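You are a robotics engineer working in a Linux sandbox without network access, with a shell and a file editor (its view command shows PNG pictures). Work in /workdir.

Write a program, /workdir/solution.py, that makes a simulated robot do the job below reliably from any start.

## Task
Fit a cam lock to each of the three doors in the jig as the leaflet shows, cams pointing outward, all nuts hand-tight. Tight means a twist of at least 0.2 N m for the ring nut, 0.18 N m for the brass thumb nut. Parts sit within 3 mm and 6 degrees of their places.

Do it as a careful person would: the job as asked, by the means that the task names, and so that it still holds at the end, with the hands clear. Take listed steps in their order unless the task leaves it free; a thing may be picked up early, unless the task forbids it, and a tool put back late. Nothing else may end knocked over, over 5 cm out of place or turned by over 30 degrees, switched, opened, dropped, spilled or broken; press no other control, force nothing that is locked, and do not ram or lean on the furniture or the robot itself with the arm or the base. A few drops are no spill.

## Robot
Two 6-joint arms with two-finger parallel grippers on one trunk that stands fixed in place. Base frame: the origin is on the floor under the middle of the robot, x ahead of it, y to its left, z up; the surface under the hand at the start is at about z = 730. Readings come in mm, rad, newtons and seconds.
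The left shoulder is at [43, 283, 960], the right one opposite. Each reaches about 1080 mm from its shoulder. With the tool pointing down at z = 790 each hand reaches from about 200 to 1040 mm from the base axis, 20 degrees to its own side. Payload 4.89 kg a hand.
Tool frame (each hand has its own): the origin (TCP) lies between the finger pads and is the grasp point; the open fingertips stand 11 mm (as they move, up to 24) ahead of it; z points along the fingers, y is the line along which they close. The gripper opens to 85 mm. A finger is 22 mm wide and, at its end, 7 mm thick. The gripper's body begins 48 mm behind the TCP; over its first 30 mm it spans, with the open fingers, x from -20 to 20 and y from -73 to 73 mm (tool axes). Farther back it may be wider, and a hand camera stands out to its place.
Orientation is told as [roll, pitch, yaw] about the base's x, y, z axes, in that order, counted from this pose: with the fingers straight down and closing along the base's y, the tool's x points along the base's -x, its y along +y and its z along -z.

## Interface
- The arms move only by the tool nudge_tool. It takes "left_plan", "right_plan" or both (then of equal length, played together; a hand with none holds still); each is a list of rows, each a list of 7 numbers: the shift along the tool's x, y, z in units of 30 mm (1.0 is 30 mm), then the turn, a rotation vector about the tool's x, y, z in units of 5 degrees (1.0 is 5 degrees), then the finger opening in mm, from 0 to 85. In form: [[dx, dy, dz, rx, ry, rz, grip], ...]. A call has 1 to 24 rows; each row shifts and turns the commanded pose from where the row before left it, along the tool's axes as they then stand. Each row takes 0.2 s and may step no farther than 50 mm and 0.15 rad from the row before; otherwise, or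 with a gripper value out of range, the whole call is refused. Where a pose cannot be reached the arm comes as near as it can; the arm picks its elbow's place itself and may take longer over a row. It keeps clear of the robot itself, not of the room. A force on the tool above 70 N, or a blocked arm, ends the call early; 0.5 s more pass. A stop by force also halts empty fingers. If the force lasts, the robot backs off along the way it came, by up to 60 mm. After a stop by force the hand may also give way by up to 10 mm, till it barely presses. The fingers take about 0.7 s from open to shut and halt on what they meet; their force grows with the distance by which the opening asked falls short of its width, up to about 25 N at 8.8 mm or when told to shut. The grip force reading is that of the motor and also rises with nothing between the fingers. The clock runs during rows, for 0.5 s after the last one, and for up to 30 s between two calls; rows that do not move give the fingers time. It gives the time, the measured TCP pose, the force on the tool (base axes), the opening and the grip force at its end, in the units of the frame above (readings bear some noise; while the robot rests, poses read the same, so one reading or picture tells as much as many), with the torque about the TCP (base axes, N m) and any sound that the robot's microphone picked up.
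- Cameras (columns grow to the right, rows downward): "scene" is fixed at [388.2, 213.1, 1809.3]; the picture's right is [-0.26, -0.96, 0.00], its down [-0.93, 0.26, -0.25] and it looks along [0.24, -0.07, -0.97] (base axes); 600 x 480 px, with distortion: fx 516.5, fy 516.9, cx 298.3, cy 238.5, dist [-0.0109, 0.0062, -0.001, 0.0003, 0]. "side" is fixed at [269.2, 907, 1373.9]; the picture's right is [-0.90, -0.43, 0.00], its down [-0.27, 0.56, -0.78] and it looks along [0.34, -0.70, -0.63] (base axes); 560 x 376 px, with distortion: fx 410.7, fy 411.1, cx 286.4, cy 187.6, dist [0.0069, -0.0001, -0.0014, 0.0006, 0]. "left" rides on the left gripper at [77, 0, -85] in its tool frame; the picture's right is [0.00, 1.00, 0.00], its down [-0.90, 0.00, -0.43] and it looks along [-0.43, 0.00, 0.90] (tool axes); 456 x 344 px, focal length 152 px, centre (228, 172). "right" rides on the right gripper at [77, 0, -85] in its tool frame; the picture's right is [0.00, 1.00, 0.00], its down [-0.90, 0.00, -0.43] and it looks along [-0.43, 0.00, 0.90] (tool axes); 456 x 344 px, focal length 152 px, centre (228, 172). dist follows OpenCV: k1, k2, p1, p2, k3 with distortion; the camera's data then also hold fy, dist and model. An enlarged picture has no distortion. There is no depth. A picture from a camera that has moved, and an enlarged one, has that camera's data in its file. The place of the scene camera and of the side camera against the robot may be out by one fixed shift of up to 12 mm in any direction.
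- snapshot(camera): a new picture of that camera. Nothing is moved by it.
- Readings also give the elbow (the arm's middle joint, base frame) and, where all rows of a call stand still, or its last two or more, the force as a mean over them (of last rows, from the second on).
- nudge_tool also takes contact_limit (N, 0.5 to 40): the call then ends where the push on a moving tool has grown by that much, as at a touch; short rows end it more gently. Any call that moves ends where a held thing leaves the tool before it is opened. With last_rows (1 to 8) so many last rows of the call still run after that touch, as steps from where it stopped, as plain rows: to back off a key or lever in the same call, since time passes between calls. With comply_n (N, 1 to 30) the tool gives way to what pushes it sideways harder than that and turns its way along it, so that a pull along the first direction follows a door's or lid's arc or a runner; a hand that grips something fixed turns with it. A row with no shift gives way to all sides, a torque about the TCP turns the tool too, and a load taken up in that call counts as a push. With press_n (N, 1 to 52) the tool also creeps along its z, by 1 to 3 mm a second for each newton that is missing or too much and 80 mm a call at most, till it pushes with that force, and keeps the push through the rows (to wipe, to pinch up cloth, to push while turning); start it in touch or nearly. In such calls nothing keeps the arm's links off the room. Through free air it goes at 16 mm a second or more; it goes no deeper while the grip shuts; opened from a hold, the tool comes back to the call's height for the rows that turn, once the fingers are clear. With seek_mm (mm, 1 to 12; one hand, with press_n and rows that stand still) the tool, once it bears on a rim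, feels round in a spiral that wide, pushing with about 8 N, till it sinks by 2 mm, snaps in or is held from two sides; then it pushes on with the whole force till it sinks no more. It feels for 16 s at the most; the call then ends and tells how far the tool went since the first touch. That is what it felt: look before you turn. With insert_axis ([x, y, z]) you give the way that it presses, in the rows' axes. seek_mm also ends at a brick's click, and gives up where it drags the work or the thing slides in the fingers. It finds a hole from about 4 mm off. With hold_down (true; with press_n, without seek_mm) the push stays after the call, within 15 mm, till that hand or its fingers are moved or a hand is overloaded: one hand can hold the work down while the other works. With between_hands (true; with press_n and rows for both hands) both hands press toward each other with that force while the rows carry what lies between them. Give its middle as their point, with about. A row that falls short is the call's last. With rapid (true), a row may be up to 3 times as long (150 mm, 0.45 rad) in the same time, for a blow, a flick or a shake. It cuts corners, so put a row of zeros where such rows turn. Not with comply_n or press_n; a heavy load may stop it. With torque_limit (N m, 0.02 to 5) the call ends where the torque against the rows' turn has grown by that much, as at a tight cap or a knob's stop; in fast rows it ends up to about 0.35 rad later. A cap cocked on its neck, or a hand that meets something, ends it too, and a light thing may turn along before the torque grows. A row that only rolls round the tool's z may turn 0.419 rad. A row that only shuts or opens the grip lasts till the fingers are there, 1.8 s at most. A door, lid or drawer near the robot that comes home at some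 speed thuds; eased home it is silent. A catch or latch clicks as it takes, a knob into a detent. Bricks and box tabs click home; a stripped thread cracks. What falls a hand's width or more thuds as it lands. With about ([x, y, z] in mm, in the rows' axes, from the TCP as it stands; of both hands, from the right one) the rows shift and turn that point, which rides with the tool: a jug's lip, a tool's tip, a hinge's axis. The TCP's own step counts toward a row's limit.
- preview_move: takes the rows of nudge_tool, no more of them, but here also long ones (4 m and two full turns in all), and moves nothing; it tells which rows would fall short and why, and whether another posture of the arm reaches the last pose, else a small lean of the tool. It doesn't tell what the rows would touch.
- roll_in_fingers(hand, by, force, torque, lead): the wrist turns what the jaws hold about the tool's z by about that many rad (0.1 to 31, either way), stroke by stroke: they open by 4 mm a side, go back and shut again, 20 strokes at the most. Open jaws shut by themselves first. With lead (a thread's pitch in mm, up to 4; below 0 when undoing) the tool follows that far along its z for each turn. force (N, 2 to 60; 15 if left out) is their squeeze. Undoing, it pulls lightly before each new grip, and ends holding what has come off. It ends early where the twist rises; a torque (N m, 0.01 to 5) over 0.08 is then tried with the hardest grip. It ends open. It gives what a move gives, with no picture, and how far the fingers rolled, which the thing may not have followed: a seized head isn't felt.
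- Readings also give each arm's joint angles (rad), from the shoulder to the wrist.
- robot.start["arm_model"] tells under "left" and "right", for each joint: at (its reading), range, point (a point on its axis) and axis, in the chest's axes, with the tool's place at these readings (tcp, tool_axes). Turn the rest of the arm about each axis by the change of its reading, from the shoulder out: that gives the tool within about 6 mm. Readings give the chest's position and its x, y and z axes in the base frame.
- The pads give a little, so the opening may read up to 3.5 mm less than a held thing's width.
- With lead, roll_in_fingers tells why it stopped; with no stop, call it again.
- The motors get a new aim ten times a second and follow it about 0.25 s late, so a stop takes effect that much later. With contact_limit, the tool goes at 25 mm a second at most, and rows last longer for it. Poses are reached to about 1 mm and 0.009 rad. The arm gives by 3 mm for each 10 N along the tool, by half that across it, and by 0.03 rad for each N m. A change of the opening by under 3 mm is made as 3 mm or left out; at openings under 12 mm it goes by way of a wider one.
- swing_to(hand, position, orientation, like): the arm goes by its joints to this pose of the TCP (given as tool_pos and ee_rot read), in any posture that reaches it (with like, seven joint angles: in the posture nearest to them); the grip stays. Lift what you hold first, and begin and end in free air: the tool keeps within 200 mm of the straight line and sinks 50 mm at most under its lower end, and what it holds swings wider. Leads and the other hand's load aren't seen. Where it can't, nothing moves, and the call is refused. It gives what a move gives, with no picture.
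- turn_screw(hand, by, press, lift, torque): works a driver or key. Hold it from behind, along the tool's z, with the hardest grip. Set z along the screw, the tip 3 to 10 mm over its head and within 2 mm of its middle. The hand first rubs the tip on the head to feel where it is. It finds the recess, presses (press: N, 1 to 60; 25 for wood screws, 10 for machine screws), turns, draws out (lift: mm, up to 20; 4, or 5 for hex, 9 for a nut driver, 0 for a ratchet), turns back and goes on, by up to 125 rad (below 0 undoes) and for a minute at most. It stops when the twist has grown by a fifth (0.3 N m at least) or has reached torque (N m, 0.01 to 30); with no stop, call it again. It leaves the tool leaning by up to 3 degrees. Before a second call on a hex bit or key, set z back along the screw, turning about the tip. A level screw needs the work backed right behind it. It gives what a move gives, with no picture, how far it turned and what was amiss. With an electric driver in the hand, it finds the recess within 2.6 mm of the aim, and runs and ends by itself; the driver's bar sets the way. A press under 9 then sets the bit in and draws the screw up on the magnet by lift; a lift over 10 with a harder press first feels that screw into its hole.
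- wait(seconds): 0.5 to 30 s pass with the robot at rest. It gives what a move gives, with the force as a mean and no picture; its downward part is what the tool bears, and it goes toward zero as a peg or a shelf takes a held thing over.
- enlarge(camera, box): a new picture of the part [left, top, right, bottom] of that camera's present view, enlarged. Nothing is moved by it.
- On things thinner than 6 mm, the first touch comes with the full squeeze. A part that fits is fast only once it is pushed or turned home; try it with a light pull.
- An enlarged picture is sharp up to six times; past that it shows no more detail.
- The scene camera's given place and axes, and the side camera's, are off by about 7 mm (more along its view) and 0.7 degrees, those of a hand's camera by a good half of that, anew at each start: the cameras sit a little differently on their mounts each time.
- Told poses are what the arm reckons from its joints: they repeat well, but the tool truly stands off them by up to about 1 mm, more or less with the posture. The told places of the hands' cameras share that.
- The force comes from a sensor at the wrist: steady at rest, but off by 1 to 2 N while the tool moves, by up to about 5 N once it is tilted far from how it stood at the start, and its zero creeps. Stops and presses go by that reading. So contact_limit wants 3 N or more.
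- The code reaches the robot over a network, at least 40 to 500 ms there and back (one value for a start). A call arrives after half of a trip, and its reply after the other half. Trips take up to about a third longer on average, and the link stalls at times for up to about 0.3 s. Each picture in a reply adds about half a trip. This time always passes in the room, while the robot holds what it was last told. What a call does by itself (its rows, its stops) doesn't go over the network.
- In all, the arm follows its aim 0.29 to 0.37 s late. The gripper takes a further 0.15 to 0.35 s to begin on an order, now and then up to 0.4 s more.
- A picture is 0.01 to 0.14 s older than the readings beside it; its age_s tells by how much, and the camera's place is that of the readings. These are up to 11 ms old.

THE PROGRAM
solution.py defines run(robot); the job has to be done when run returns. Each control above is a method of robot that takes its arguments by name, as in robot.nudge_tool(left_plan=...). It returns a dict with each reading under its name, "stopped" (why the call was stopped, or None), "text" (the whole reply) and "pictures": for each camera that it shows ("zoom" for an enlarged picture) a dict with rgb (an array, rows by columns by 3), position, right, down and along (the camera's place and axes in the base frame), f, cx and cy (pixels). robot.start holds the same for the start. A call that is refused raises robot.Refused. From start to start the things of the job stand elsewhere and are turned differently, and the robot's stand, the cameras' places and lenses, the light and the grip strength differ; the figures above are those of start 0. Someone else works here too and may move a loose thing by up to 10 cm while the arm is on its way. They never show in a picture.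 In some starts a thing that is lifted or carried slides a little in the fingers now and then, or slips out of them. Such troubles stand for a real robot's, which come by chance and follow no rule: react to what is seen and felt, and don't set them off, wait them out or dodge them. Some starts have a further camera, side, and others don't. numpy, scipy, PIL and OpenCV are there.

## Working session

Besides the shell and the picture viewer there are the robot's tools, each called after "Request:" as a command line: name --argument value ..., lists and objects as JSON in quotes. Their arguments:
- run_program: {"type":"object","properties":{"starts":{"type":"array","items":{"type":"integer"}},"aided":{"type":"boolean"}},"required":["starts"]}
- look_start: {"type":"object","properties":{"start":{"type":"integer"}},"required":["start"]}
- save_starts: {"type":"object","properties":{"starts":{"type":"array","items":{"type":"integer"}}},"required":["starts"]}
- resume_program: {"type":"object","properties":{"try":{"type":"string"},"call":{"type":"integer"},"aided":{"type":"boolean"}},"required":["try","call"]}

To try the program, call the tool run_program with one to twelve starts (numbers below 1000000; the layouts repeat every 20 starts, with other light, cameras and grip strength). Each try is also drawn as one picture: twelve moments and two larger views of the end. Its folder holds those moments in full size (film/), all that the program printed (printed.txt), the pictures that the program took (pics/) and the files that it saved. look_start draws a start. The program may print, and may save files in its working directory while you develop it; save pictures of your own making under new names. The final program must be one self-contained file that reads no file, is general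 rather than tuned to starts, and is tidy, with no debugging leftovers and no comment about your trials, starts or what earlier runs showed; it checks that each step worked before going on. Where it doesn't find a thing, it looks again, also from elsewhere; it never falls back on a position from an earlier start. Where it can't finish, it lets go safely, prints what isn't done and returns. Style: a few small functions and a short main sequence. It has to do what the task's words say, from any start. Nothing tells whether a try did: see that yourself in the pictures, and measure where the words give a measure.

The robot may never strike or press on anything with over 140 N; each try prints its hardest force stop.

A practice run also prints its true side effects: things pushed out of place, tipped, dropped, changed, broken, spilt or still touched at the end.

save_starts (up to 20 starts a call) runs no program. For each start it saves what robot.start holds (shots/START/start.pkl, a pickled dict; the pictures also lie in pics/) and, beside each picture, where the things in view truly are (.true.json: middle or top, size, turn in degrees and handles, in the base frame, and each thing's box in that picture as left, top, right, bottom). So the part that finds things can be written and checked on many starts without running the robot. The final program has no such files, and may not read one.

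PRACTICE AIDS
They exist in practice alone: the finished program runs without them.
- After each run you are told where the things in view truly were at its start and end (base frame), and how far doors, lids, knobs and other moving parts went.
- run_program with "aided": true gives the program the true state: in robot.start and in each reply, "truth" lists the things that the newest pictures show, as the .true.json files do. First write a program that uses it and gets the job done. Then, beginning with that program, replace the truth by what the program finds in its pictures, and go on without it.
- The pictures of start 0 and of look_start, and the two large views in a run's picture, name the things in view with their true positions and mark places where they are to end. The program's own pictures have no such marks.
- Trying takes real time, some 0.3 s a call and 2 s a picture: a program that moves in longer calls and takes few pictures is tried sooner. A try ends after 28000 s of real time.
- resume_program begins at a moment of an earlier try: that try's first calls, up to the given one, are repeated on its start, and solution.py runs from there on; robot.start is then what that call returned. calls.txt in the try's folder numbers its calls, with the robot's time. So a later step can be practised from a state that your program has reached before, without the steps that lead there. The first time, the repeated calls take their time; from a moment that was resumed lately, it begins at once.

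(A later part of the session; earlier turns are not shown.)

```bash
cd /workdir && cat src/e_parts.py src/f_bench.py
```

```text
# ---------------------------------------------------------------- the things of the job

def turns(tilts, step, spins=(0,)):
    """Turns that tip the z axis by these angles to all sides, step apart, each with these spins (degrees)."""
    return [turn(*heading(side) * tip * DEG) @ turn(z=spin * DEG) for tip in tilts for spin in spins
            for side in np.linspace(0, 2 * np.pi, int(360 * np.sin(tip * DEG) / step) + 1, endpoint=False)]


def level(spins):
    return turns([0], 1, spins)


@dataclass(eq=False)
class Kind:
    """A kind of part. Its frame lies in its foot, with z up and x across the faces by which it is gripped."""
    name: str
    shape: Shape
    turns: list         # the ways in which it usually lies
    falls: list         # further ways after a fall, counted from the heading of the likeliest usual one
    width: float        # between the gripped faces
    period: int         # degrees between equal grips about its axis
    tips: float         # height of the fingertips over its foot
    symmetry: int       # degrees between the ways in which it fits its seat
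    seat: tuple         # its place in the frame of a pocket
    near: float         # the least support in close views
    far: float          # the least support in a view from afar


BARREL = Kind(
    'lock barrel',
    Shape([[disc(9, 0), disc(11.5, 2), disc(11.5, 4)],                                  # flange
           [disc(9, 4, flat=8), disc(9, 23.5, flat=8), disc(7.5, 25, flat=6.5)],        # thread with two flats
           [oblong(7.5, 7.5, 25), oblong(7.5, 7.5, 32)],                                # square
           [disc(2.9, 32, 16), disc(2.9, 42.5, 16), disc(2, 44, 16)]]),                 # stud
    turns=level(range(0, 180, 15)) + turns([18, 35, 52, 67, 83, 98], 9), falls=[],
    width=16, period=180, tips=7, symmetry=180, seat=(0, 0, -4), near=.22, far=.28)
DOOR = Kind(
    'door',
    Shape([[oblong(58, 120, 0), oblong(58, 120, 10)]], tops=[disc(9.35, 10, flat=8.35) - [0, 36, 0]], spacing=2.),
    turns=level(range(0, 360, 4)), falls=turns([10, 20, 30], 10, (0, 180)),
    width=58, period=180, tips=2, symmetry=360, seat=(0, 36, 0), near=.35, far=.3)
RING = Kind(
    'ring nut',
    Shape([[disc(15, 0, 6), disc(15, 9, 6)]], tops=[disc(9.45, 9)], bottoms=[disc(9.45, 0)]),
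    turns=turns([0, 15, 30, 45], 15, range(0, 60, 12)), falls=turns([90], 15, range(0, 60, 12)),
    width=26, period=60, tips=2, symmetry=15, seat=(0, 0, 10), near=.32, far=.43)
CAM = Kind(
    'cam',
    Shape([rounded(20, 20, 8, 2.1), rounded(14, 30, 3, 1, y=-23)],
          tops=[oblong(8.6, 8.6, 8), oblong(12.6, 27, 3.01, y=-23.8)],
          bottoms=[oblong(8.6, 8.6, 0), oblong(12.6, 27, -.01, y=-23.8)]),
    turns=level(range(0, 360, 6)),
    falls=DOOR.falls + [spin @ turn(y=roll * DEG) for spin in level([-6, 0, 6, 174, 180, 186])
                        for roll in (90, 180, 270)],
    width=20, period=180, tips=.5, symmetry=360, seat=(0, 0, 21), near=.34, far=.43)
THUMB = Kind(
    'thumb nut',
    Shape([[disc(13, 3), disc(13, 12)]], tops=[disc(3.3, 12, 16)], bottoms=[disc(3.3, 0, 16)]),
    turns=turns(range(0, 91, 15), 15), falls=turns(range(90, 181, 15), 15),
    width=26, period=45, tips=2.5, symmetry=15, seat=(0, 0, 29), near=.32, far=.37)

STATIONS = (-100., 0., 100.)        # along the jig's x; its -y is outward
JIG = Shape([], tops=[line for x in STATIONS for line in (oblong(30, 30, .5, x, 22), oblong(50, 8, .5, x, -72),
                                                          disc(13.2, 0) + [x, -36, 0])], spacing=2.)
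JIG_BLOCKS = ([oblong(310, 156, 0)] + [oblong(28, 7, 5, x, 64) for x in STATIONS]
              + [oblong(6, 14, 5, x + a, b) for x in STATIONS for a in (-33, 33) for b in (-50, 50)])
MAT = Shape([], tops=[oblong(240, 200, 0)], spacing=4.)
LEAFLET = Shape([], tops=[oblong(420, 297, 0, y=148.5)], spacing=6.)


@dataclass(eq=False)
class Part:
    """One part on the bench."""
    kind: Kind
    pose: np.ndarray
    hue: float = None       # of a door

    @property
    def middle(self):
        return apply(self.pose, self.kind.shape.middle)

    @property
    def points(self):
        return apply(self.pose, self.kind.shape.points)

    @property
    def planes(self):
        return self.kind.shape.planes(self.pose)

    def doubles(self, other):
        """Whether both stand for the same thing."""
        same_place = distance(self.middle[:2], other.middle[:2]) < 17
        return other.kind is self.kind and (same_place or self.kind is DOOR and other.hue == self.hue)


def best_fit(shape, views, guesses, others=(), reach=.4, **how):
    """The best of the refined guesses, and its support."""
    poses = [refine(shape, views, guess, others=others, **how) for guess in guesses]
    return max(((pose, support(shape, views, pose, others, reach)) for pose in poses), key=lambda fit: fit[1])


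def sight_jig(view, turns, middle):
    """The jig's rough pose in one view, and its support."""
    return best_fit(JIG, [view], search(JIG, [view], turns, middle, (50, 50, 0), 2.), reach=2,
                    spread=(5, 5, .01, .001, .001, .1), reaches=(5, 4, 3, 2))


def locate(kind, views, centre, extent, others=()):
    """The part of this kind that close views show near centre, or None."""
    cell = 2. if kind is DOOR else 1.4
    guesses = search(kind.shape, views, kind.turns, centre, extent, cell, 8)
    if kind.falls:
        guesses += search(kind.shape, views, turn(z=yaw(guesses[0])) @ kind.falls, centre, extent, cell, 3)
    pose, backing = best_fit(kind.shape, views, guesses, others, reaches=(2 * cell, 1.5 * cell, *CLOSE))
    if kind is BARREL:
        pose, backing = best_fit(kind.shape, views, pose @ level(range(0, 180, 30)), others, reaches=CLOSE)
    part = Part(kind, pose)
    gleams = [gleam(kind, view, part.middle) for view in views if view.inside(view.project(part.middle))]
    return part if backing > kind.near and (kind is DOOR or sum(gleams) >= len(gleams) / 2) else None


def metal(view, spot, radius):
    """How much of the view near the spot has the colour of brass, of steel, and of glare on either."""
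    hues, saturations, brightness = view.colours_at(spot, radius)
    brass = (np.abs(hues - 45) < 15) & (saturations > .5)
    return np.sum([brass, saturations < .3, brightness > .85], 1) / max(len(hues), 1)


def gleam(kind, view, spot):
    """How much of the view at the spot looks like the metal of this kind of part."""
    brass, steel, glare = metal(view, spot, 10)
    return glare + (brass if kind is THUMB else steel)


def recognise(kind, view, spot):
    """The part of this kind that a view from afar shows at the spot, and its credit, which is over 1 if it is plain."""
    if gleam(kind, view, spot) < (.55 if kind is THUMB else .3):
        return None, 0.
    ways = level([0]) if kind is THUMB and metal(view, spot, 10)[0] < .3 else kind.turns
    extent, crowd, fits = .9 * kind.shape.radius, view.crowding(spot), []
    for guess in search(kind.shape, [view], ways, spot, (extent, extent, 0), count=12 if kind is BARREL else 6):
        pose, backing = best_fit(kind.shape, [view], [guess], reach=.6,
                                 spread=(3, 3, 3, .1, .1, .3), reaches=(2.5, 2, 1.5, 1, .7))
        if kind is BARREL:
            axis = view.project(apply(pose, np.outer([5, 15, 25, 35], UP)))
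            backing = np.sqrt(backing * np.clip(ndimage.map_coordinates(crowd, axis.T[::-1], order=1), 0, .45).mean())
        if kind is THUMB:       # not on something yellow
            backing *= min(1.35 - metal(view, spot, 30)[0], 1)
        fits.append((Part(kind, pose), backing / kind.far))
    return max(fits, key=lambda fit: fit[1])


def square_turn(view, pose):
    """By how much a barrel's square is turned from this pose: the turn at which its top edges are crispest."""
    grey, eye = blur(view.rgb.mean(2), .8), unit(view.pose[:2, 3] - pose[:2, 3])
    strips = np.stack(np.meshgrid(np.arange(3.2, 4.8, .05), np.arange(-2.9, 2.9, .1), 32, indexing='ij'), -1)

    def crispness(side):
        pixels = np.moveaxis(view.project(apply(side, strips)), -1, 0)
        return (np.diff(ndimage.map_coordinates(grey, pixels[::-1], order=1).mean(1), axis=0) ** 2).sum()
    sides = [side for side in pose @ level(range(0, 360, 90)) if side[:2, 0] @ eye > .25]
    return max(np.arange(-8, 8, .25) * DEG, key=lambda angle: sum(crispness(side @ turn(z=angle)) for side in sides))


# ---------------------------------------------------------------- the bench

class Relief:
    """The height of what stands on the bench, on a grid of 1 mm."""

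    CORNER = np.array([100, -800])

    def __init__(self, table):
        self.heights = np.full((1200, 1800), table, np.float32)
        self.heights[BACK_WALL - self.CORNER[0]:] = self.heights[:, :SIDE_WALL - self.CORNER[1]] = table + 500

    def add(self, points):
        cells = points[:, :2] - self.CORNER
        low = np.maximum(np.floor(cells.min(0)).astype(int), 0)
        patch = self.heights[low[0]:int(cells[:, 0].max()) + 2, low[1]:int(cells[:, 1].max()) + 2]
        mask = np.zeros(patch.shape, np.uint8)
        cv2.fillConvexPoly(mask, cv2.convexHull(np.rint((cells - low)[:, ::-1]).astype(np.int32)), 1)
        np.maximum(patch, mask * points[:, 2].max(), out=patch, casting='unsafe')

    def widened(self, margin):
        wider = copy.copy(self)
        wider.heights = cv2.dilate(self.heights, cv2.getStructuringElement(cv2.MORPH_ELLIPSE, (2 * margin + 1,) * 2))
        return wider

    def at(self, points):
        cells = np.clip(np.rint(points[..., :2] - self.CORNER).astype(int), 0, np.array(self.heights.shape) - 1)
        return self.heights[cells[..., 0], cells[..., 1]]

    def clearance(self, points):
        return (points[:, 2] - self.at(points)).min()


class Bench:
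    """The two arms, and what is known of the things on the bench."""

    def __init__(self, robot):
        self.robot, self.scene = robot, Camera(robot, 'scene')
        self.arms = [Arm(robot, 'right'), Arm(robot, 'left')]
        self.working = None     # the arm that is over the bench
        self.table = 730.
        self.jig, self.hues = None, None
        self.leaflet = None     # the planes of the room that it takes
        self.fixtures = []      # outlines of the leaflet, the doors' rack, the mat and the cams' rails
        self.loose, self.fitted = [], [{} for _ in STATIONS]
        self.refuted = []       # parts that a close look did not bear out
        self.awkward = []       # places where a part could not be gripped

    def seat(self, kind, station):
        return self.jig @ shift(STATIONS[station], -36, 0) @ shift(*kind.seat)

    def parts(self):
        return self.loose + [part for stack in self.fitted for part in stack.values()]

    def hiding(self, part, point=None, within=70):
        """The planes of the other parts near this one, or near a point."""
        point = part.middle if part else point
        return [planes for other in self.parts() if other is not part and distance(other.middle, point) < within
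                for planes in other.planes]

    def plateau(self, pose, outline, height):
        """The outline at this pose, laid level at this height over the bench."""
        return apply(pose, outline) * [1, 1, 0] + (self.table + height) * UP

    def relief(self, margin=0, without=None):
        """The relief of all that is known, but for one part, widened by a margin."""
        relief = Relief(self.table)
        blocks = [apply(self.jig, corners) for corners in JIG_BLOCKS] if self.jig is not None else []
        for points in self.fixtures + blocks + [apply(part.pose, corners) + margin * UP for part in self.parts()
                                                if part is not without for corners in part.kind.shape.corners]:
            relief.add(points)
        return relief.widened(margin)

    # -------- getting about

    def spare_height(self, arm, poses, relief):
        """By how much the hand and its load clear the tallest parts and all else that is known, at these poses."""
        spare = np.inf
        for pose in poses:
            points = arm.body(pose, round(max(arm.width, arm.grip)) + 2, 16)
            if arm.part:
                points = np.vstack([points, apply(pose @ arm.held, arm.part.kind.shape.points)])
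            spare = min(spare, relief.clearance(points) - 5, points[:, 2].min() - self.table - 66)
        return spare

    def route(self, arm, start, goal, relief):
        """The corners of the lowest clear way up, across and down to goal; none if the arm is too short for it."""
        for height in min(start[2, 3], goal[2, 3]) + np.arange(0, 330, 8):
            tops = [shift(z=max(height - pose[2, 3], 0)) @ pose for pose in (start, goal)]
            across = [tops[0]] + arm.path(*tops, 20)
            if max(map(arm.stretch, across)) > max(816, arm.stretch(start)):
                break
            if self.spare_height(arm, across, relief) >= 0:
                return [top for top, end in zip(tops, (start, goal)) if top[2, 3] > end[2, 3]] + [goal]
        return []

    def travel(self, arm, goal):
        """Go to goal over all that stands between, or else round it with the arm drawn in."""
        start, relief = arm.tool, self.relief(8)
        for stops in [start, goal], [start, *(arm.drawn_in(pose, self.table + 220) for pose in (start, goal)), goal]:
            legs = [self.route(arm, *leg, relief) for leg in zip(stops, stops[1:])]
            if all(legs):
                return arm.go(*itertools.chain(*legs))
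        raise Failed('there is no clear way')

    def nearest(self, point):
        return min(self.arms, key=lambda arm: arm.effort(point))

    def use(self, arm):
        """Clear the bench for this arm, or for the scene camera if it is None."""
        if self.working not in (arm, None):
            self.travel(self.working, self.working.parking)
        self.working = arm

    def close_views(self, arm, point, radius, roll=0., offsets=((45, 70), (-10, 0), (45, -70))):
        """Views of the point from several sides, with the last joint as near to roll as the room allows."""
        self.use(arm)
        relief, choices = self.relief(8), []
        for trial in [roll, *np.arange(-160, 161, 40) * DEG]:
            poses = [arm.over(point, (*offset, 45 + radius), roll=trial) for offset in offsets]
            lifts = [max(-self.spare_height(arm, [pose], relief), 0) for pose in poses]
            poses = [shift(z=lift + .1) @ pose for lift, pose in zip(lifts, poses)]
            choices.append((sum(not arm.reaches(pose) for pose in poses), max(lifts) / 30 + abs(trial - roll), poses))
        poses = [pose for pose in min(choices, key=lambda choice: choice[:2])[2] if arm.reaches(pose)]
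        if len(poses) < 2:
            raise Failed('cannot get a look')
        if distance(poses[-1][:3, 3], arm.tool[:3, 3]) < distance(poses[0][:3, 3], arm.tool[:3, 3]):
            poses.reverse()
        views = []
        for pose in poses:
            self.travel(arm, pose)
            views.append(arm.camera.look(point, radius))
        return views

    # -------- finding things

    def get_bearings(self):
        """Find the jig and what stands about, and make the three cameras agree."""
        for arm in self.arms:
            arm.go(shift(z=max(1000 - arm.tool[2, 3], 0)) @ arm.tool, arm.parking)
        overview = self.scene.look(np.array([650, 150, self.table]), 2000)
        if not any(self.find_jig(view) for view in itertools.chain([overview], map(self.look_out, self.arms))):
            raise Failed('the jig was not found')
        self.find_leaflet(overview)
        self.jig = mean_pose([self.calibrate(arm) for arm in self.arms])
        self.table = self.jig[2, 3] - 20
        self.calibrate_scene()
        self.find_leaflet(overview)
        self.survey()
        rack = [apply(part.pose, oblong(120, 170, 0)) for part in self.loose if part.kind is DOOR]
        rails = [self.plateau(part.pose, oblong(8, 54, 0, y=-12), 15) for part in self.loose if part.kind is CAM]
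        self.fixtures += rack + rails + self.find_mat(overview)

    def look_out(self, arm):
        """A wide view of the bench from a hand."""
        self.use(arm)
        self.travel(arm, arm.hand(np.array([520, 100 + 80 * arm.sign, self.table + 300])))
        return arm.camera.look(np.array([650, 150, self.table]), 2000)

    def find_jig(self, overview):
        """Note the jig and the colours of its stations, if the view shows it. Tells whether it did."""
        woods = [(area, middle) for area, middle in overview.blobs(35, 14, .2, self.table + 20)
                 if area > 9000 and 350 < middle[0] < 950]
        for _, middle in sorted(woods, key=lambda blob: abs(blob[0] - 48000)):
            view = overview.camera.look(middle, 190)
            pose, backing = sight_jig(view, level(range(0, 360, 2)), middle)
            if backing > .38:
                patches = [view.colours_at(apply(pose, [x, 22, 0]), 10)[0] for x in STATIONS]
                self.jig, self.hues = pose, [np.median(wrap(hues - 120, 360) + 120) for hues in patches]
                return True
        return False

    def calibrate_scene(self):
        """Correct the scene camera's told pose by a view of the jig's marks."""
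        self.use(None)
        middle = apply(self.jig, JIG.middle)
        view = self.scene.look(middle, 190)
        seen, backing = sight_jig(view, frame(0 * UP, UP, self.jig[:3, 0]) @ level(range(-3, 4)), middle)
        if backing > .38:
            start = shift(*(self.jig - seen)[:3, 3] @ view.told[:3, :3])
            x = align(JIG, [view], lambda x: [inverse(view.told @ start @ shift(*x[:3]) @ turn(*x[3:])) @ self.jig],
                      (9, 9, 9, .012, .012, .012), (5, 4, 3, 2, 1, .7))
            self.scene.fix = start @ shift(*x[:3]) @ turn(*x[3:])

    def find_leaflet(self, overview):
        """Note the leaflet, which leans behind the jig, as a thing to keep clear of."""
        leaning = [turn(z=side * DEG) @ turn(x=58 * DEG) for side in range(-116, -63, 2)]
        centre = np.array([self.jig[0, 3] + 270, self.jig[1, 3], self.table + 126])
        guesses = search(LEAFLET, [overview], leaning, centre, (120, 120, 0), 5.)
        pose, _ = best_fit(LEAFLET, [overview], guesses, reach=4,
                           spread=(30, 30, 1, .01, .01, .1), reaches=(20, 15, 10, 8, 6, 4), axes=np.eye(4))
        self.fixtures = [apply(pose, oblong(436, 4, 2, y=y)) for y in range(0, 303, 3)]
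        corners = np.vstack(self.fixtures)
        self.leaflet = ConvexHull(np.vstack([corners, corners * [1, 1, 0]])).equations - [0, 0, 0, 12]

    def on_leaflet(self, view, point):
        """Whether the view shows the leaflet, with its drawings of the parts, in place of the point."""
        return hidden(point[None], view.pose[:3, 3], self.leaflet)[0]

    def find_mat(self, overview):
        """The outline of the mat under the small parts, in a list that is empty if it is not seen."""
        small = [part.middle[:2] for part in self.loose if part.kind is not DOOR]
        if not small:
            return []
        centre = np.r_[np.median(small, 0), self.table + 8]
        guesses = search(MAT, [overview], level(range(0, 180, 2)), centre, (90, 90, 0), 3.)
        pose, backing = best_fit(MAT, [overview], guesses, reach=3,
                                 spread=(5, 5, .01, .001, .001, .05), reaches=(6, 5, 4, 3))
        if backing <= .35:
            return []
        pose = refine(MAT, [self.scene.look(pose[:3, 3], 170)], pose, (3, 3, .01, .001, .001, .02), (4, 3, 2, 1.5))
        return [self.plateau(pose, oblong(240, 200, 0), 8)]

    def calibrate(self, arm):
        """Correct a hand camera's told pose by views of the jig's marks. Gives the jig's pose."""
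        self.use(arm)
        near = min((apply(self.jig, [x, -20, 0]) for x in STATIONS), key=lambda point: distance(point, arm.shoulder))
        middle, across = (2 * near + self.jig[:3, 3]) / 3, arm.wrist(near, -UP)[2]
        self.travel(arm, arm.over(near, (0, 0, 180)))
        views = [arm.camera.look(middle, 130)]
        guesses = search(JIG, views, [frame(0 * UP, UP, self.jig[:3, 0]) @ spin for spin in level(range(-3, 4))],
                         apply(self.jig, JIG.middle), (44, 44, 0), 2.)
        rough, _ = best_fit(JIG, views, guesses, reach=1.5, spread=(9, 9, 9, .001, .001, .05), reaches=(5, 4, 3, 2))
        for roll, lean, aside in ((140, 0, 80), (140, 0, -80), (70, .55, 0), (30, -.55, 0), (0, 0, -80), (0, 0, 80),
                                  (-30, .55, 0), (-70, -.55, 0), (-140, 0, 80), (-140, 0, -80)):
            pose = arm.over(near, (20, aside, 105), lean * across - UP, roll * DEG)
            if arm.reaches(pose) and self.relief(8).clearance(arm.body(pose, 85, 85)) > 10:
                self.travel(arm, pose)
                views.append(arm.camera.look(near, 85))

        def poses(x):
            return shift(*x[:3]) @ turn(*x[3:6]), rough @ shift(*x[6:9]) @ turn(z=x[9])

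        def seen(x):
            fix, jig = poses(x)
            return [inverse(view.told @ fix) @ jig for view in views]
        x = align(JIG, views, seen, (5, 5, 5, .01, .01, .01, 9, 9, 9, .03), (12, 10, 8, 7, 6, 5, 4, 3, *NEAR))
        arm.camera.fix, jig = poses(x)
        if support(JIG, views, jig) < .4:
            raise Failed(f'the {arm.side} camera does not agree with itself')
        return jig

    def find_doors(self, view):
        """Note the missing doors that the view shows plainly. Gives the doubtful ones, each with its credit."""
        doubtful = []
        for hue in self.hues:
            blobs = [blob for blob in view.blobs(hue, 7, .4, self.table + 26) if 2500 < blob[0] < 11000]
            for _, middle in sorted(blobs, key=lambda blob: abs(blob[0] - 6500)):
                if all(part.hue != hue for part in self.parts()) and not self.on_leaflet(view, middle):
                    close = view.camera.look(middle, 110)
                    guesses = search(DOOR.shape, [close], DOOR.turns, middle - 5 * UP, (36, 36, 0), 2.)
                    pose, backing = best_fit(DOOR.shape, [close], guesses, reach=1, spread=(4, 4, .1, .01, .01, .1),
                                             reaches=(4, 3, 2, 1), axes=np.eye(4))
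                    if backing > DOOR.far:
                        self.adopt(Part(DOOR, pose, hue))
                    else:
                        doubtful.append((1 + backing, Part(DOOR, shift(z=14) @ pose, hue)))
        return doubtful

    def inspect(self, arm, part):
        """Measure a loose part and its close neighbours with a hand camera. Gives the views."""
        neighbours = [other for other in self.loose if other is not part and DOOR not in (part.kind, other.kind)
                      and distance(other.points, part.middle).min() < 38]
        self.refuted.append(part)
        views = self.close_views(arm, part.middle, part.kind.shape.radius + (32 if neighbours else 18))
        for thing in [part] + neighbours:
            centre = thing.middle - np.ptp(thing.points[:, 2]) / 6 * UP
            found = locate(thing.kind, views, centre, (21, 21, 16), self.hiding(thing) if thing is not part else ())
            if found and not any(other.doubles(found) for stack in self.fitted for other in stack.values()):
                thing.pose = found.pose
            elif thing is part:
                self.loose.remove(part)
                raise Failed(f'the {part.kind.name} is not where it was seen')
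        self.refuted.pop()
        self.loose = [other for other in self.loose if other is part or not part.doubles(other)]
        return views

    def missing(self):
        """The kinds of which not all three parts are known."""
        counts = collections.Counter(part.kind for part in self.parts())
        return [kind for kind in (DOOR, THUMB, RING, CAM, BARREL) if counts[kind] < 3]

    def adopt(self, part):
        """Note a loose part if such a one is missing and no other is in its place. Tells whether it did."""
        rivals = [other for other in self.parts() if distance(part.middle, other.middle) < 18 or part.doubles(other)]
        if rivals or part.kind not in self.missing() or self.nearest(part.middle).effort(part.middle) > 830:
            return False
        self.loose.append(part)
        return True

    def scan(self, camera, tile):
        """Note the missing small parts that one tile shows plainly. Gives the doubtful ones, each with its credit."""
        view, relief, around, doubtful = camera.look(tile, 130), self.relief(), self.relief(8), []
        brass = [middle for area, middle in view.blobs(45, 15, .5, tile[2]) if 250 < area < 1000]
        for kind in [kind for kind in self.missing() if kind is not DOOR]:
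            small = [part for part in self.parts() if part.kind is not DOOR and distance(part.middle, tile) < 200]
            for part in small:
                view.erase(part.points)
            found = [(*recognise(kind, view, spot), spot) for spot in [*view.spots(tile), *brass]
                     if np.abs(spot - tile).max() < 80 and around.at(spot) < self.table + 70
                     and not self.on_leaflet(view, spot)
                     and all(distance(spot[:2], part.points[:, :2]).min() > 6 for part in small)]
            for part, credit, spot in sorted(found, key=lambda fit: -fit[1]):
                if credit > .6:
                    ground = max(np.median(relief.at(part.points)), self.table + 8)
                    ray = part.middle - view.pose[:3, 3]
                    part.pose = shift(*ray / ray[2] * (ground - part.points[:, 2].min())) @ part.pose
                    misses = sum(gone.kind is kind and distance(part.middle, gone.middle) < 22 for gone in self.refuted)
                    wary = any(gone.kind is kind for gone in self.refuted)
                    if credit > (1.4 if wary else 1) and not misses and around.at(spot) < self.table + 19:
                        self.adopt(part)
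                    else:
                        doubtful.append((credit * .8 ** misses, part))
        return doubtful

    def verify(self, doubtful):
        """Take a close look at the likeliest of these finds, as long as parts of their kind are missing."""
        vain = []
        for _, part in sorted(doubtful, key=lambda find: -find[0]):
            tried = any(other.kind is part.kind and distance(other.middle, part.middle) < 15 for other in vain)
            if len(vain) < 8 and not tried and self.adopt(part):
                try:
                    self.inspect(self.nearest(part.middle), part)
                except Failed:
                    self.loose = [other for other in self.loose if other is not part]
                    vain.append(part)

    def sweep(self, tiles):
        """Look over the tiles with the hand cameras, as long as a part is missing. Gives the doubtful finds."""
        doubtful = []
        for tile in tiles:
            arm = self.nearest(tile)
            lookout = arm.over(tile, (0, 0, 160))
            if self.missing() and arm.reaches(lookout) and self.spare_height(arm, [lookout], self.relief(8)) > 0:
                self.use(arm)
                self.travel(arm, lookout)
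                doubtful += self.find_doors(arm.camera.look(tile, 300)) + self.scan(arm.camera, tile)
        return doubtful

    def survey(self, known=()):
        """Find the loose parts with the scene camera, and any that are still missing with the hand cameras."""
        self.use(None)
        self.loose = list(known)
        doubtful = self.find_doors(self.scene.look(self.jig[:3, 3], 2000))
        tiles = np.array(list(itertools.product(range(400, 1000, 150), range(-420, 700, 150), [self.table + 15])))
        tiles = sorted(tiles, key=lambda tile: distance(tile[:2], [650, self.jig[1, 3] - 270]))
        for tile in tiles:
            if set(self.missing()) - {DOOR}:
                doubtful += self.scan(self.scene, tile)
        self.verify(doubtful)
        self.verify(self.sweep(tiles[::-1] if DOOR in self.missing() else tiles))
        for part in [part for part in self.loose if part.kind is not DOOR]:
            if self.missing() and part in self.loose:       # a missing part may have been taken for this one
                with contextlib.suppress(Failed):
                    self.inspect(self.nearest(part.middle), part)
```

```bash
cd /workdir && cat src/d_arm.py src/h_fit.py
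```

```text
# ---------------------------------------------------------------- arms

SIDE_WALL, BACK_WALL = -550, 1040       # y and x that the arms keep clear of


def fingertip(opening):
    """How far the fingertips stand ahead of the TCP."""
    return np.sqrt(57.5 ** 2 - (opening / 2 - 5.5) ** 2) - 33


def block(low, high, spacing):
    """Points all over the faces of a box."""
    axes = [np.linspace(a, b, int(np.ceil((b - a) / spacing)) + 1) for a, b in zip(low, high)]
    points = np.stack(np.meshgrid(*axes), -1).reshape(-1, 3)
    return points[((points == low) | (points == high)).any(1)]


PALM = np.vstack([block((-22, -68, -95), (22, 68, -46), 7), block((-44, -44, -300), (44, 44, -72), 11),
                  block((44, -22, -125), (102, 22, -64), 7)])


@functools.lru_cache(None)
def hand_points(opening, width):
    """Points on the hand, in the tool frame, with the room that its fingers sweep in closing on this width."""
    tip = fingertip(width)
    finger = np.vstack([block((-11, width / 2 + 2, tip - 32), (11, opening / 2 + 7, tip), 2.5),
                        block((-8, opening / 2 + 7, tip - 32), (8, opening / 2 + 13, tip - 7), 3),
                        block((-20, width / 2, -48), (20, opening / 2 + 32, tip - 32), 6)])
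    return np.vstack([finger, finger * [1, -1, 1], PALM])


class Arm:
    """One arm with its gripper and hand camera. Moves are reckoned from the measured pose."""

    def __init__(self, robot, side):
        self.robot, self.side, self.reply, self.grip = robot, side, robot.start, 85.
        self.sign = 1 if side == 'left' else -1
        self.shoulder = robot.start['arm_model'][side]['point'][0] + np.array(robot.start['chest position'])
        self.camera = Camera(robot, side, self)
        self.parking = self.hand(self.shoulder + ([200, 190, 240] if side == 'left' else [250, 30, 240]))
        self.part, self.held = None, None       # the part in its fingers, and its pose in the tool frame

    def read(self, name):
        return np.array(self.reply[f'{self.side}_{name}'])

    @property
    def tool(self):
        pose = shift(*self.read('tool_pos'))
        pose[:3, :3] = Rotation.from_euler('xyz', self.read('ee_rot')).as_matrix() @ np.diag([-1., 1., -1.])
        return pose

    @property
    def width(self):
        return float(self.read('gripper_width'))

    def blinds(self):
        """The planes of the finger pads, which hide things from the camera."""
        half, tip = self.width / 2, fingertip(min(self.width, 85))
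        pads = [block((-11, half + .3, tip - 38), (11, half + 7.5, tip), 99) * [1, side, 1] for side in (1, -1)]
        return [ConvexHull(apply(self.tool, pad)).equations for pad in pads]

    def body(self, pose, opening, width):
        """Points on the hand, the wrist and the forearm's end with the tool at pose."""
        _, inner, across = self.wrist(pose[:3, 3], pose[:3, 2])
        housings = [inner + aside * self.sign * across + 80 * sphere(60) for aside in (0, 127)]
        return np.vstack([apply(pose, hand_points(opening, width)), *housings])

    def wrist(self, point, z):
        """The middles of the two wrist joints, and the axis of the shoulder, elbow and inner wrist joint."""
        outer = point - 242 * z
        out = (outer - self.shoulder)[:2]
        bearing = np.arctan2(out[1], out[0]) + self.sign * np.arcsin(133.3 / max(np.linalg.norm(out), 140))
        across = heading(bearing + np.pi / 2)
        return outer, outer - 100 * unit(np.cross(z, across)), across

    def hand(self, point, z=-UP, roll=0.):
        """The tool pose at point with the fingers along z and the last joint at roll."""
        outer, inner, _ = self.wrist(np.array(point, float), unit(z))
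        return frame(point, z, inner - outer) @ turn(z=roll)

    def over(self, point, offset, z=-UP, roll=0.):
        """The tool pose from which the point lies at offset."""
        pose = self.hand(point, z, roll)
        for _ in range(3):
            pose = self.hand(point - pose[:3, :3] @ offset, z, roll)
        return pose

    def drawn_in(self, pose, height):
        """An easy tool pose at this height, between the shoulder and pose."""
        outward = unit((pose[:3, 3] - self.shoulder)[:2])
        return self.hand(np.r_[self.shoulder[:2] + 450 * outward, height], roll=self.roll(pose))

    def roll(self, pose):
        return yaw(inverse(self.hand(pose[:3, 3], pose[:3, 2])) @ pose)

    def stretch(self, pose):
        _, inner, across = self.wrist(pose[:3, 3], pose[:3, 2])
        return np.linalg.norm(np.cross(inner - self.shoulder, across))

    def effort(self, point):
        """How far the arm has to stretch to work at the point."""
        return self.stretch(self.hand(point + 70 * UP))

    def reaches(self, pose):
        _, inner, across = self.wrist(pose[:3, 3], pose[:3, 2])
        forearm = inner + 127 * self.sign * across
        return (250 < self.stretch(pose) < 800 and abs(self.roll(pose)) < 168 * DEG
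                and abs(across @ pose[:3, 2]) < np.sin(72 * DEG) and forearm[1] > SIDE_WALL + 70)

    def path(self, start, goal, step=45.):
        """Poses along a straight line, with the last joint kept within its range."""
        rolls = self.roll(start), self.roll(goal)
        swing = np.hypot(np.arccos(np.clip(start[:3, 2] @ goal[:3, 2], -1, 1)), rolls[1] - rolls[0])
        count = int(max(distance(start[:3, 3], goal[:3, 3]) / step, swing / .14)) + 1
        while True:
            poses = [self.hand(start[:3, 3] * (1 - t) + goal[:3, 3] * t, start[:3, 2] * (1 - t) + goal[:3, 2] * t,
                               rolls[0] * (1 - t) + rolls[1] * t) for t in np.linspace(0, 1, count + 1)]
            if all(np.linalg.norm(rotation_vector(inverse(a) @ b)) < .148 for a, b in zip(poses, poses[1:])):
                return poses[1:]
            count += 1

    def play(self, steps, rest=0, **how):
        """Make these steps, each in the tool's own axes. Gives the reason for an early stop, or None."""
        rows = [np.r_[step[:3, 3] / 30, rotation_vector(step) / (5 * DEG), self.grip].tolist()
                for step in steps + [np.eye(4)] * rest]
        for first in range(0, len(rows), 24):
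            aim = functools.reduce(np.matmul, steps[first:first + 24], self.tool)
            self.reply = self.robot.nudge_tool(**{f'{self.side}_plan': rows[first:first + 24]}, **how)
            if self.reply['stopped'] or distance(self.tool[:3, 3], aim[:3, 3]) > 20:
                break
        return self.reply['stopped']

    def move(self, *goals, step=45., rest=2, **how):
        poses = [pose for start, goal in zip((self.tool,) + goals, goals) for pose in self.path(start, goal, step)]
        return self.play([inverse(a) @ b for a, b in zip([self.tool] + poses, poses)], rest, **how)

    def spin(self, angle, step=.41, **how):
        """Turn about the tool's axis, clockwise as the wrist sees it."""
        count = int(abs(angle) / step) + 1
        return self.play([turn(z=angle / count)] * count, **how)

    def go(self, *goals):
        """Move through free air."""
        stopped = self.move(*goals)
        if not stopped and 8 < distance(self.tool[:3, 3], goals[-1][:3, 3]) < 20:
            stopped = self.move(goals[-1])
        if stopped:
            raise Failed(f'the {self.side} arm was {stopped.split(";")[0]}')
        if distance(self.tool[:3, 3], goals[-1][:3, 3]) > 8:
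            raise Failed(f'the {self.side} arm did not get there')

    def settle(self, goal, within=.25):
        """Make up for the small error that a move leaves."""
        for _ in range(4):
            error = inverse(self.tool) @ goal
            if np.linalg.norm(error[:3, 3]) < within and np.linalg.norm(rotation_vector(error)) < .006:
                break
            self.go(goal)

        self.grip = float(np.clip(opening, 0, 85))
        self.play([], rest=3)


# ---------------------------------------------------------------- fitting the parts

def fitting_pose(arm, kind, seat, held):
    """The tool pose that brings a part, held so, to its seat, or None."""
    poses = [seat @ spin @ inverse(held) for spin in level(range(0, 360, kind.symmetry))]
    return min((pose for pose in poses if arm.reaches(pose) and arm.reaches(shift(z=55) @ pose)),
               key=lambda pose: abs(arm.roll(pose) + 45 * DEG), default=None)


def choose(bench, kind, station):
    """The next part for a station, the arm that is to fit it, and the arm that can pick it up."""
    seat = bench.seat(kind, station)[:3, 3]
    parts = [part for part in bench.loose if part.kind is kind and part.hue in (None, bench.hues[station])]
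    if not parts:
        raise Failed(f'no {kind.name} was found')

    def trouble(arm, part):
        return (3 * max(arm.effort(seat) - 760, 0) + max(arm.effort(part.middle) - 750, 0)
                + 20 * (arm is not bench.working) + 20 * (tilt(part.pose) > .4) + arm.effort(part.middle) / 100
                + 60 * sum(distance(part.middle, place) < 15 for place in bench.awkward)
                - 50 * (distance(part.middle, seat) < 70))
    fitter, part = min(itertools.product(bench.arms, parts), key=lambda pair: trouble(*pair))
    return part, fitter, fitter if fitter.effort(part.middle) < 780 else bench.nearest(part.middle)


def stand_up(bench, arm, part, views):
    """Move a part that lies awkwardly to where it is easier to take, with whichever arm can grip or else push it."""
    kind = part.kind
    period = 10 if kind is BARREL and tilt(part.pose) > 10 * DEG else 15 if kind is THUMB else kind.period
    upright, sideways = range(-30, 67, 6), [*range(72, 115, 6), *range(-114, -71, 6)]
    overturned = [] if kind in (BARREL, DOOR) else [[138], [144], [162, 180, -162]]
    for leans in upright, sideways, *overturned:
        for picker in sorted(bench.arms, key=lambda other: other is not arm):
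            grasp = plan_grasp(bench, picker, part, period, leans, (0, 4, 7))
            if grasp and picker is not arm and picker.effort(part.middle) < 780:
                arm, views = picker, bench.inspect(picker, part)
                grasp = plan_grasp(bench, arm, part, period, leans, (0, 4, 7))
            if grasp and picker is arm:
                pick_up(bench, arm, part, grasp, views)
                return put_down(bench, arm)
    for pusher in sorted(bench.arms, key=lambda other: other is not arm):
        way = plan_shove(bench, pusher, part)
        if way:
            return shove(bench, pusher, part, *way)
    bench.awkward.append(part.middle)
    raise Failed(f'there is no way to grip the {kind.name}')


def fetch(bench, kind, station):
    """Pick up a part in a grasp in which it can be fitted. Gives the arm that holds it."""
    part, fitter, arm = choose(bench, kind, station)
    for _ in range(5):
        views = bench.inspect(arm, part)
        if arm is fitter and (kind is not BARREL or tilt(part.pose) < 10 * DEG):
            grasp = plan_grasp(bench, arm, part, kind.period, [0],
                               suits=lambda held: fitting_pose(arm, kind, bench.seat(kind, station), held) is not None)
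            if grasp:
                pick_up(bench, arm, part, grasp, views)
                return arm
        stand_up(bench, arm, part, views)
        arm = fitter
    raise Failed(f'the {kind.name} does not stand')


def sits(bench, part, station, above=0.):
    """Whether the part is on its seat, or straight over it by no more than above."""
    kind, error = part.kind, inverse(bench.seat(part.kind, station)) @ part.pose
    return (np.hypot(*error[:2, 3]) < (3 if kind in (BARREL, DOOR) else 4) and -2 < error[2, 3] < 2 + above
            and tilt(error) < {BARREL: 4, DOOR: 4, CAM: 15}.get(kind, 8 + above) * DEG
            and (kind in THREADS or abs(wrap(yaw(error) / DEG, kind.symmetry)) < 6))


def sight_seat(bench, arm, station):
    """Look past the held part at its station. Gives the part's pose where it enters, and where it ends."""
    kind, stack = arm.part.kind, bench.fitted[station]
    roll = arm.roll(fitting_pose(arm, kind, bench.seat(kind, station), arm.held))
    pocket, on_jig = bench.seat(BARREL, station), kind in (BARREL, DOOR)
    height, radius = (10, 62) if on_jig else (30, 30)
    views = bench.close_views(arm, pocket[:3, 3] + height * UP, radius, roll, ((35, 65), (35, -65)))
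    jig = bench.jig
    if on_jig:
        jig = refine(JIG, views, jig, (1, 1, 1, .001, .001, .002), others=bench.hiding(None, pocket[:3, 3], 150))
    seat = jig @ inverse(bench.jig) @ bench.seat(kind, station)
    if kind is BARREL:
        return seat, seat
    barrel = stack[BARREL]
    barrel.pose, backing = best_fit(BARREL.shape, views, [barrel.pose], bench.hiding(barrel),
                                    spread=(1, 1, .5, .01, .01, .05))
    if kind is DOOR and not (backing > BARREL.near and sits(bench, barrel, station)):
        del stack[BARREL]
        raise Failed('the lock barrel is not as it was put')
    entry = shift(*(apply(barrel.pose, 32 * UP) - pocket[:3, 3])[:2]) @ bench.seat(kind, station)
    if kind is CAM:
        entry = entry @ turn(z=wrap(yaw(barrel.pose) - yaw(entry), np.pi) / 2)
    return entry, seat if kind is DOOR else entry


def height_over(arm, seat):
    """How far the held part is above its seat."""
    return (arm.tool @ arm.held - seat)[2, 3]


def feel_home(arm, seat, height):
    """Slide the held part round in short steps under a light push, till it sinks to this height over its seat."""
    centre = arm.tool
    for radius, angle in [(0, 0), *itertools.product((1, 2), np.arange(0, 360, 45) * DEG)]:
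        if height_over(arm, seat) > height + 2.5:
            aim = shift(*radius * heading(angle) + (arm.tool - centre)[2, 3] * UP) @ centre
            arm.move(aim, step=.5, press_n=6)


def mount(bench, arm, station):
    """Lower the held part to its seat, or a nut to the start of its thread."""
    kind = arm.part.kind
    entry, seat = sight_seat(bench, arm, station)
    hover = shift(z=bench.table + 68 - seat[2, 3])
    bench.travel(arm, hover @ fitting_pose(arm, kind, entry, arm.held))
    check_hold(arm)
    first, last = (fitting_pose(arm, kind, pose, arm.held) for pose in (entry, seat))
    if first is None or last is None or np.pi - tilt(last) > 8 * DEG:
        raise Failed(f'the {kind.name} has turned in the fingers')
    arm.settle(hover @ first)
    arm.move(shift(z=12) @ first, shift(z=7) @ last, shift(z=-3) @ last, step=1.5, contact_limit=4)
    expected = THREADS[kind].length if kind in THREADS else 0
    feel_home(arm, seat, expected)
    if abs(height_over(arm, seat) - expected) > 2.5:
        arm.go(hover @ last)
        raise Failed(f'the {kind.name} does not go home')
```

```bash
cd /workdir && cat src/h_nuts.py src/i_main.py && cat x8.py x4.py && cat t69.py && cat ed.py
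```

```text
# ---------------------------------------------------------------- nuts

@dataclass
class Thread:
    """A nut's thread, and how the nut is tightened."""
    pitch: float
    length: float       # from where the nut takes to its seat
    torque: float       # to which it is tightened; the ring nut has to hold the barrel against the thumb nut's
    stiffness: float    # N m for each degree of tightening
    press: dict         # the push that keeps the barrel from turning with the nut


THREADS = {RING: Thread(1.5, 9, .42, .035, {'press_n': 15}), THUMB: Thread(1., 6, .26, .014, {})}
BARREL_LEAD = 2 * DEG       # tightening the nuts takes the barrel a little way clockwise


def twist(arm):
    return float(arm.read('ft_torque')[2])


def regrip(arm, kind, centre, roll):
    """Open the fingers, turn by whole flats to just over this roll and shut them at centre. Gives the idle twist."""
    arm.set_grip(kind.width + 12)
    arm.spin((roll - arm.roll(arm.tool)) // -(kind.period * DEG) * -kind.period * DEG)
    arm.go(frame(centre, -UP, arm.tool[:3, 0]))
    idle = twist(arm)
    arm.set_grip(0)
    if not -3 < arm.width - kind.width < 4.5:
        raise Failed(f'the fingers did not close on the {kind.name}')
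    return idle


def run_down(arm, kind, end, left):
    """Turn the gripped nut, stroke by stroke, down what is left of its thread. On its seat the TCP is at end."""
    thread = THREADS[kind]
    for _ in range(11):
        before = arm.roll(arm.tool)
        stopped = arm.spin(160 * DEG - before, .23, press_n=4, torque_limit=.08)
        left -= thread.pitch * (arm.roll(arm.tool) - before) / (2 * np.pi)
        if stopped and left < 2:
            return
        regrip(arm, kind, end + max(left, 0) * UP, -165 * DEG)
    raise Failed(f'the {kind.name} does not take')


def barrel_error(bench, arm, station):
    """By how much the barrel in the gripped ring nut stands anticlockwise of its place."""
    seat, ring = (bench.seat(kind, station) for kind in (BARREL, RING))
    barrel = bench.fitted[station][BARREL]
    views = [arm.camera.look(apply(seat, 30 * UP), 20)]
    others = bench.hiding(barrel) + RING.shape.planes(frame(ring[:3, 3], UP, arm.tool[:3, 1]))
    guesses = [frame(barrel.pose[:3, 3], UP, seat[:3, 0]) @ spin for spin in level(range(-24, 25, 8))]
    pose, _ = best_fit(BARREL.shape, views, guesses, others, spread=(1, 1, .3, .003, .003, .1))
    barrel.pose = pose @ turn(z=square_turn(views[0], pose))
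    return wrap(yaw(barrel.pose) - yaw(seat), np.pi)


def straighten_barrel(bench, arm, station):
    """Loosen the gripped ring nut, which then takes the barrel along, and turn the barrel straight."""
    arm.spin(-28 * DEG, .1, rest=2)
    for _ in range(5):
        error = barrel_error(bench, arm, station) - BARREL_LEAD
        if abs(error) < 1.2 * DEG:
            break
        arm.spin(error, .1, rest=2)


def tighten(arm, kind, idle):
    """Tighten the gripped nut in small steps, to its torque or nearly so if the fingers begin to give."""
    thread = THREADS[kind]
    arm.play([], rest=3, **thread.press)
    for _ in range(22):
        share = (twist(arm) - idle) / thread.torque
        if share > (.8 if arm.width > kind.width + .7 else 1):
            return
        arm.spin(np.clip((1.05 - share) * thread.torque / thread.stiffness, 1.5, 7) * DEG, **thread.press)
    raise Failed(f'the {kind.name} does not get tight')


def screw_down(bench, arm, station):
    """Screw the gripped nut hand-tight, with the barrel straight."""
    kind, arm.part = arm.part.kind, None
    seat = bench.seat(kind, station)
    end = np.r_[arm.tool[:2, 3], seat[2, 3] + kind.tips + fingertip(kind.width)]
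    run_down(arm, kind, end, min(height_over(arm, seat), THREADS[kind].length))
    for leeway in (2.5, 3, 3.5, 4, 4.5):
        idle = regrip(arm, kind, end, -70 * DEG)
        if kind is RING:
            straighten_barrel(bench, arm, station)
        tighten(arm, kind, idle)
        arm.set_grip(kind.width + 12)
        arm.move(shift(z=5) @ arm.tool)
        if kind is THUMB or abs(barrel_error(bench, arm, station) - DEG) < leeway * DEG:
            return
    raise Failed('the barrel does not stay straight')


# ---------------------------------------------------------------- the job

def fitter_for(bench, station):
    """The arm at work if it reaches the station well, else the nearer one."""
    seat = bench.seat(BARREL, station)[:3, 3]
    return min(bench.arms, key=lambda arm: max(arm.effort(seat), 765) + (arm is not bench.working))


def look_at_station(bench, kind, station):
    """The part of this kind that lies on or over its seat, or None."""
    arm = fitter_for(bench, station)
    middle = apply(bench.seat(kind, station), kind.shape.middle) + 6 * UP
    views = bench.close_views(arm, middle, kind.shape.radius + 16, arm.roll(arm.tool))
    part = locate(kind, views, middle, (8, 8, 12), bench.hiding(None, middle))
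    if part and kind is DOOR:
        part.hue = bench.hues[station]
    return part


def make_safe(bench):
    """Put down what is held, or else open the fingers where they are, and lift them clear."""
    arm = bench.working
    if arm and arm.part and arm.width > arm.part.kind.width - 3:
        with contextlib.suppress(Failed):
            return put_down(bench, arm)
    if arm:
        with contextlib.suppress(Failed):       # the arm may be at the end of its reach
            let_go(arm, max(arm.grip, arm.width + 10, 30))


def take_again(bench, part):
    """Grip a nut that is already on its thread."""
    arm = bench.working
    grasp = plan_grasp(bench, arm, part, part.kind.period, [0])
    if not grasp:
        raise Failed(f'there is no way to grip the {part.kind.name}')
    bench.loose.append(part)
    pick_up(bench, arm, part, grasp, [])


def recover(bench, kind, station):
    """After a mishap, see where things are. Gives the part if it has come to its seat, or a nut to its thread."""
    make_safe(bench)
    part = look_at_station(bench, kind, station)
    if part and sits(bench, part, station, THREADS[kind].length if kind in THREADS else 0):
        return part
    bench.survey([part] if part else [])
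    return None


def fit(bench, kind, station, begun):
    """Bring a part of this kind to its seat, or go on with the one that is begun, and see that it is there."""
    if not begun:
        mount(bench, fetch(bench, kind, station), station)
    elif kind in THREADS:
        take_again(bench, begun)
    if kind in THREADS:
        screw_down(bench, bench.working, station)
    let_go(bench.working, kind.width + 12)
    part = look_at_station(bench, kind, station)
    if not (part and sits(bench, part, station)):
        raise Failed(f'the {kind.name} is not on its seat')
    bench.fitted[station][kind] = part


def check_cams(bench):
    """See that tightening has left each cam pointing outward."""
    for station, stack in enumerate(bench.fitted):
        cam = stack[CAM]
        views = bench.close_views(fitter_for(bench, station), cam.middle, 45)
        cam.pose, backing = best_fit(CAM.shape, views, [bench.seat(CAM, station)], bench.hiding(cam),
                                     spread=(2, 2, .5, .01, .01, .2))
        if backing < .75 * CAM.near or not sits(bench, cam, station):
            del stack[CAM]
    if undone(bench):
        raise Failed('a cam does not point outward')


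def undone(bench, stations=range(3)):
    """The steps that remain, in the order of the leaflet."""
    return [(kind, station) for kind in (BARREL, DOOR, RING, CAM, THUMB) for station in stations
            if kind not in bench.fitted[station]]


def assemble(bench):
    """Take the steps in turn, and try again where one goes wrong."""
    stations = sorted(range(3), key=lambda station: -bench.arms[0].effort(bench.seat(BARREL, station)[:3, 3]))
    mishaps, troubled = collections.Counter(), False
    while undone(bench):
        step = undone(bench, stations)[0]
        try:
            fit(bench, *step, recover(bench, *step) if troubled else None)
            troubled = False
        except Failed as trouble:
            mishaps[step], troubled = mishaps[step] + 1, True
            if mishaps[step] == 12:
                raise
            print(f'Trying again: {trouble}.')


def run(robot):
    bench = Bench(robot)
    try:
        bench.get_bearings()
        assemble(bench)
        check_cams(bench)
        bench.use(None)
        print('All three locks are fitted.')
    except (Failed, robot.Refused) as trouble:
        left = ', '.join(f'{kind.name} {station + 1}' for kind, station in undone(bench))
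        print(f'Stopped: {trouble}. Not done: {left or "clearing the hands"}.')
        with contextlib.suppress(Failed, robot.Refused):
            make_safe(bench)
            bench.use(None)
def run(robot):
    try:
        b=begin(robot); b.get_bearings(); rng=np.random.default_rng(int(b.jig[0,3]*10))
        arm=fetch(b,CAM,1); rail=arm.part.pose.copy(); others=[p.middle for p in b.loose if p.kind is CAM]
        for k in range(4):
            for _ in range(2000):
                spin=rng.choice([0,0,180])+rng.uniform(-25,25)
                at=rail@shift(rng.choice([-1,1])*rng.uniform(15,21),rng.uniform(-22,8),2)@turn(z=spin*DEG); goal=at@inverse(arm.held)
                low=Part(CAM,shift(z=-9)@at)
                if arm.reaches(goal) and b.relief().clearance(low.points)>-1.5 and b.relief(2).clearance(arm.body(goal,34,20))>.5: break
            else: log('no place'); break
            log('===== drop',k,apply(inverse(rail),at[:3,3]),spin)
            b.travel(arm,shift(z=20)@goal); arm.move(goal,step=3,contact_limit=4); let_go(arm,34)
            for attempt in range(6):
                try:
                    b.survey(); b.awkward=others*3; arm=fetch(b,CAM,1); b.travel(arm,shift(z=40)@arm.tool); check_hold(arm)
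                    print('fetched at attempt',attempt+1); break
                except Failed as t: print(t); make_safe(b)
            else: return
        put_down(b,arm); b.use(None)
    except Exception: log(traceback.format_exc())
_run=run
def run(robot):
    G['start']={k:v for k,v in robot.start.items() if k!='truth'}
    try:
        _run(Spy(robot))
        for st in range(3 if 'bench' in G else 0): log('END',st,stack(G['bench'],st,'scene'))
    except Exception: log(traceback.format_exc())
import off
from off import *
off.log=lambda *a:None
def first(d): return sorted(glob.glob(d+'/state_*.pkl'),key=lambda f:int(f.split('_')[-1][:-4]))[0]
rng=np.random.default_rng(int(sys.argv[1])); tally=collections.Counter()
for d in sorted(glob.glob('runs/031_*'))[int(sys.argv[1])::2]:
    b=begin(Dummy,first(d)); cams=[p for p in b.loose if p.kind is CAM]; b.loose=[]
    b.fixtures[-1]=b.plateau(np.eye(4),b.fixtures[-1],8); bare=b.relief(); ground=[float(bare.at(p.middle))-b.table for p in cams]
    b.fixtures=b.fixtures+[apply(p.pose,oblong(8,54,0,y=-12))*[1,1,0]+(b.table+15)*UP for p in cams]; r0,r6=b.relief(),b.relief(6)
    print(d,'ground under the cams',np.round(ground,1),flush=True)
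    for k in range(5):       # a cam that has dropped beside a rail
        for _ in range(3000):
            c=cams[rng.integers(len(cams))].pose; p=Part(CAM,shift(*c[:2,3]+rng.uniform(-26,26,2),b.table+8)@turn(z=rng.uniform(0,6.3)))
            if r0.clearance(p.points)>-3 and r6.clearance(p.points)<-5: break
        else: continue
        b.loose=[p]; arm=b.nearest(p.middle); t0=time.time()
        res='grasp' if plan_grasp(b,arm,p,180,[0]) else 'lean' if plan_grasp(b,arm,p,180,range(-30,67,6),(0,4,7)) else 'shove' if plan_shove(b,arm,p) else 'none'
        tally[res]+=1; print('  ',res,round(time.time()-t0),apply(inverse(c),p.pose[:3,3]).round(),round(wrap(yaw(p.pose)-yaw(c))/DEG),flush=True)
print(tally)
def sub(p,*pairs):
    p=p if '/' in p or p.startswith(('dev','x')) else 'src/'+p; s=open(p).read()
    for a,b in zip(pairs[::2],pairs[1::2]):
        assert s.count(a)==1,(p,s.count(a),a); s=s.replace(a,b)
    open(p,'w').write(s)
def cut(p,a,b,new):
    p=p if '/' in p else 'src/'+p; s=open(p).read(); i=s.index(a); j=s.index(b,i) if b else len(s)
    open(p,'w').write(s[:i]+new+s[j:])
```

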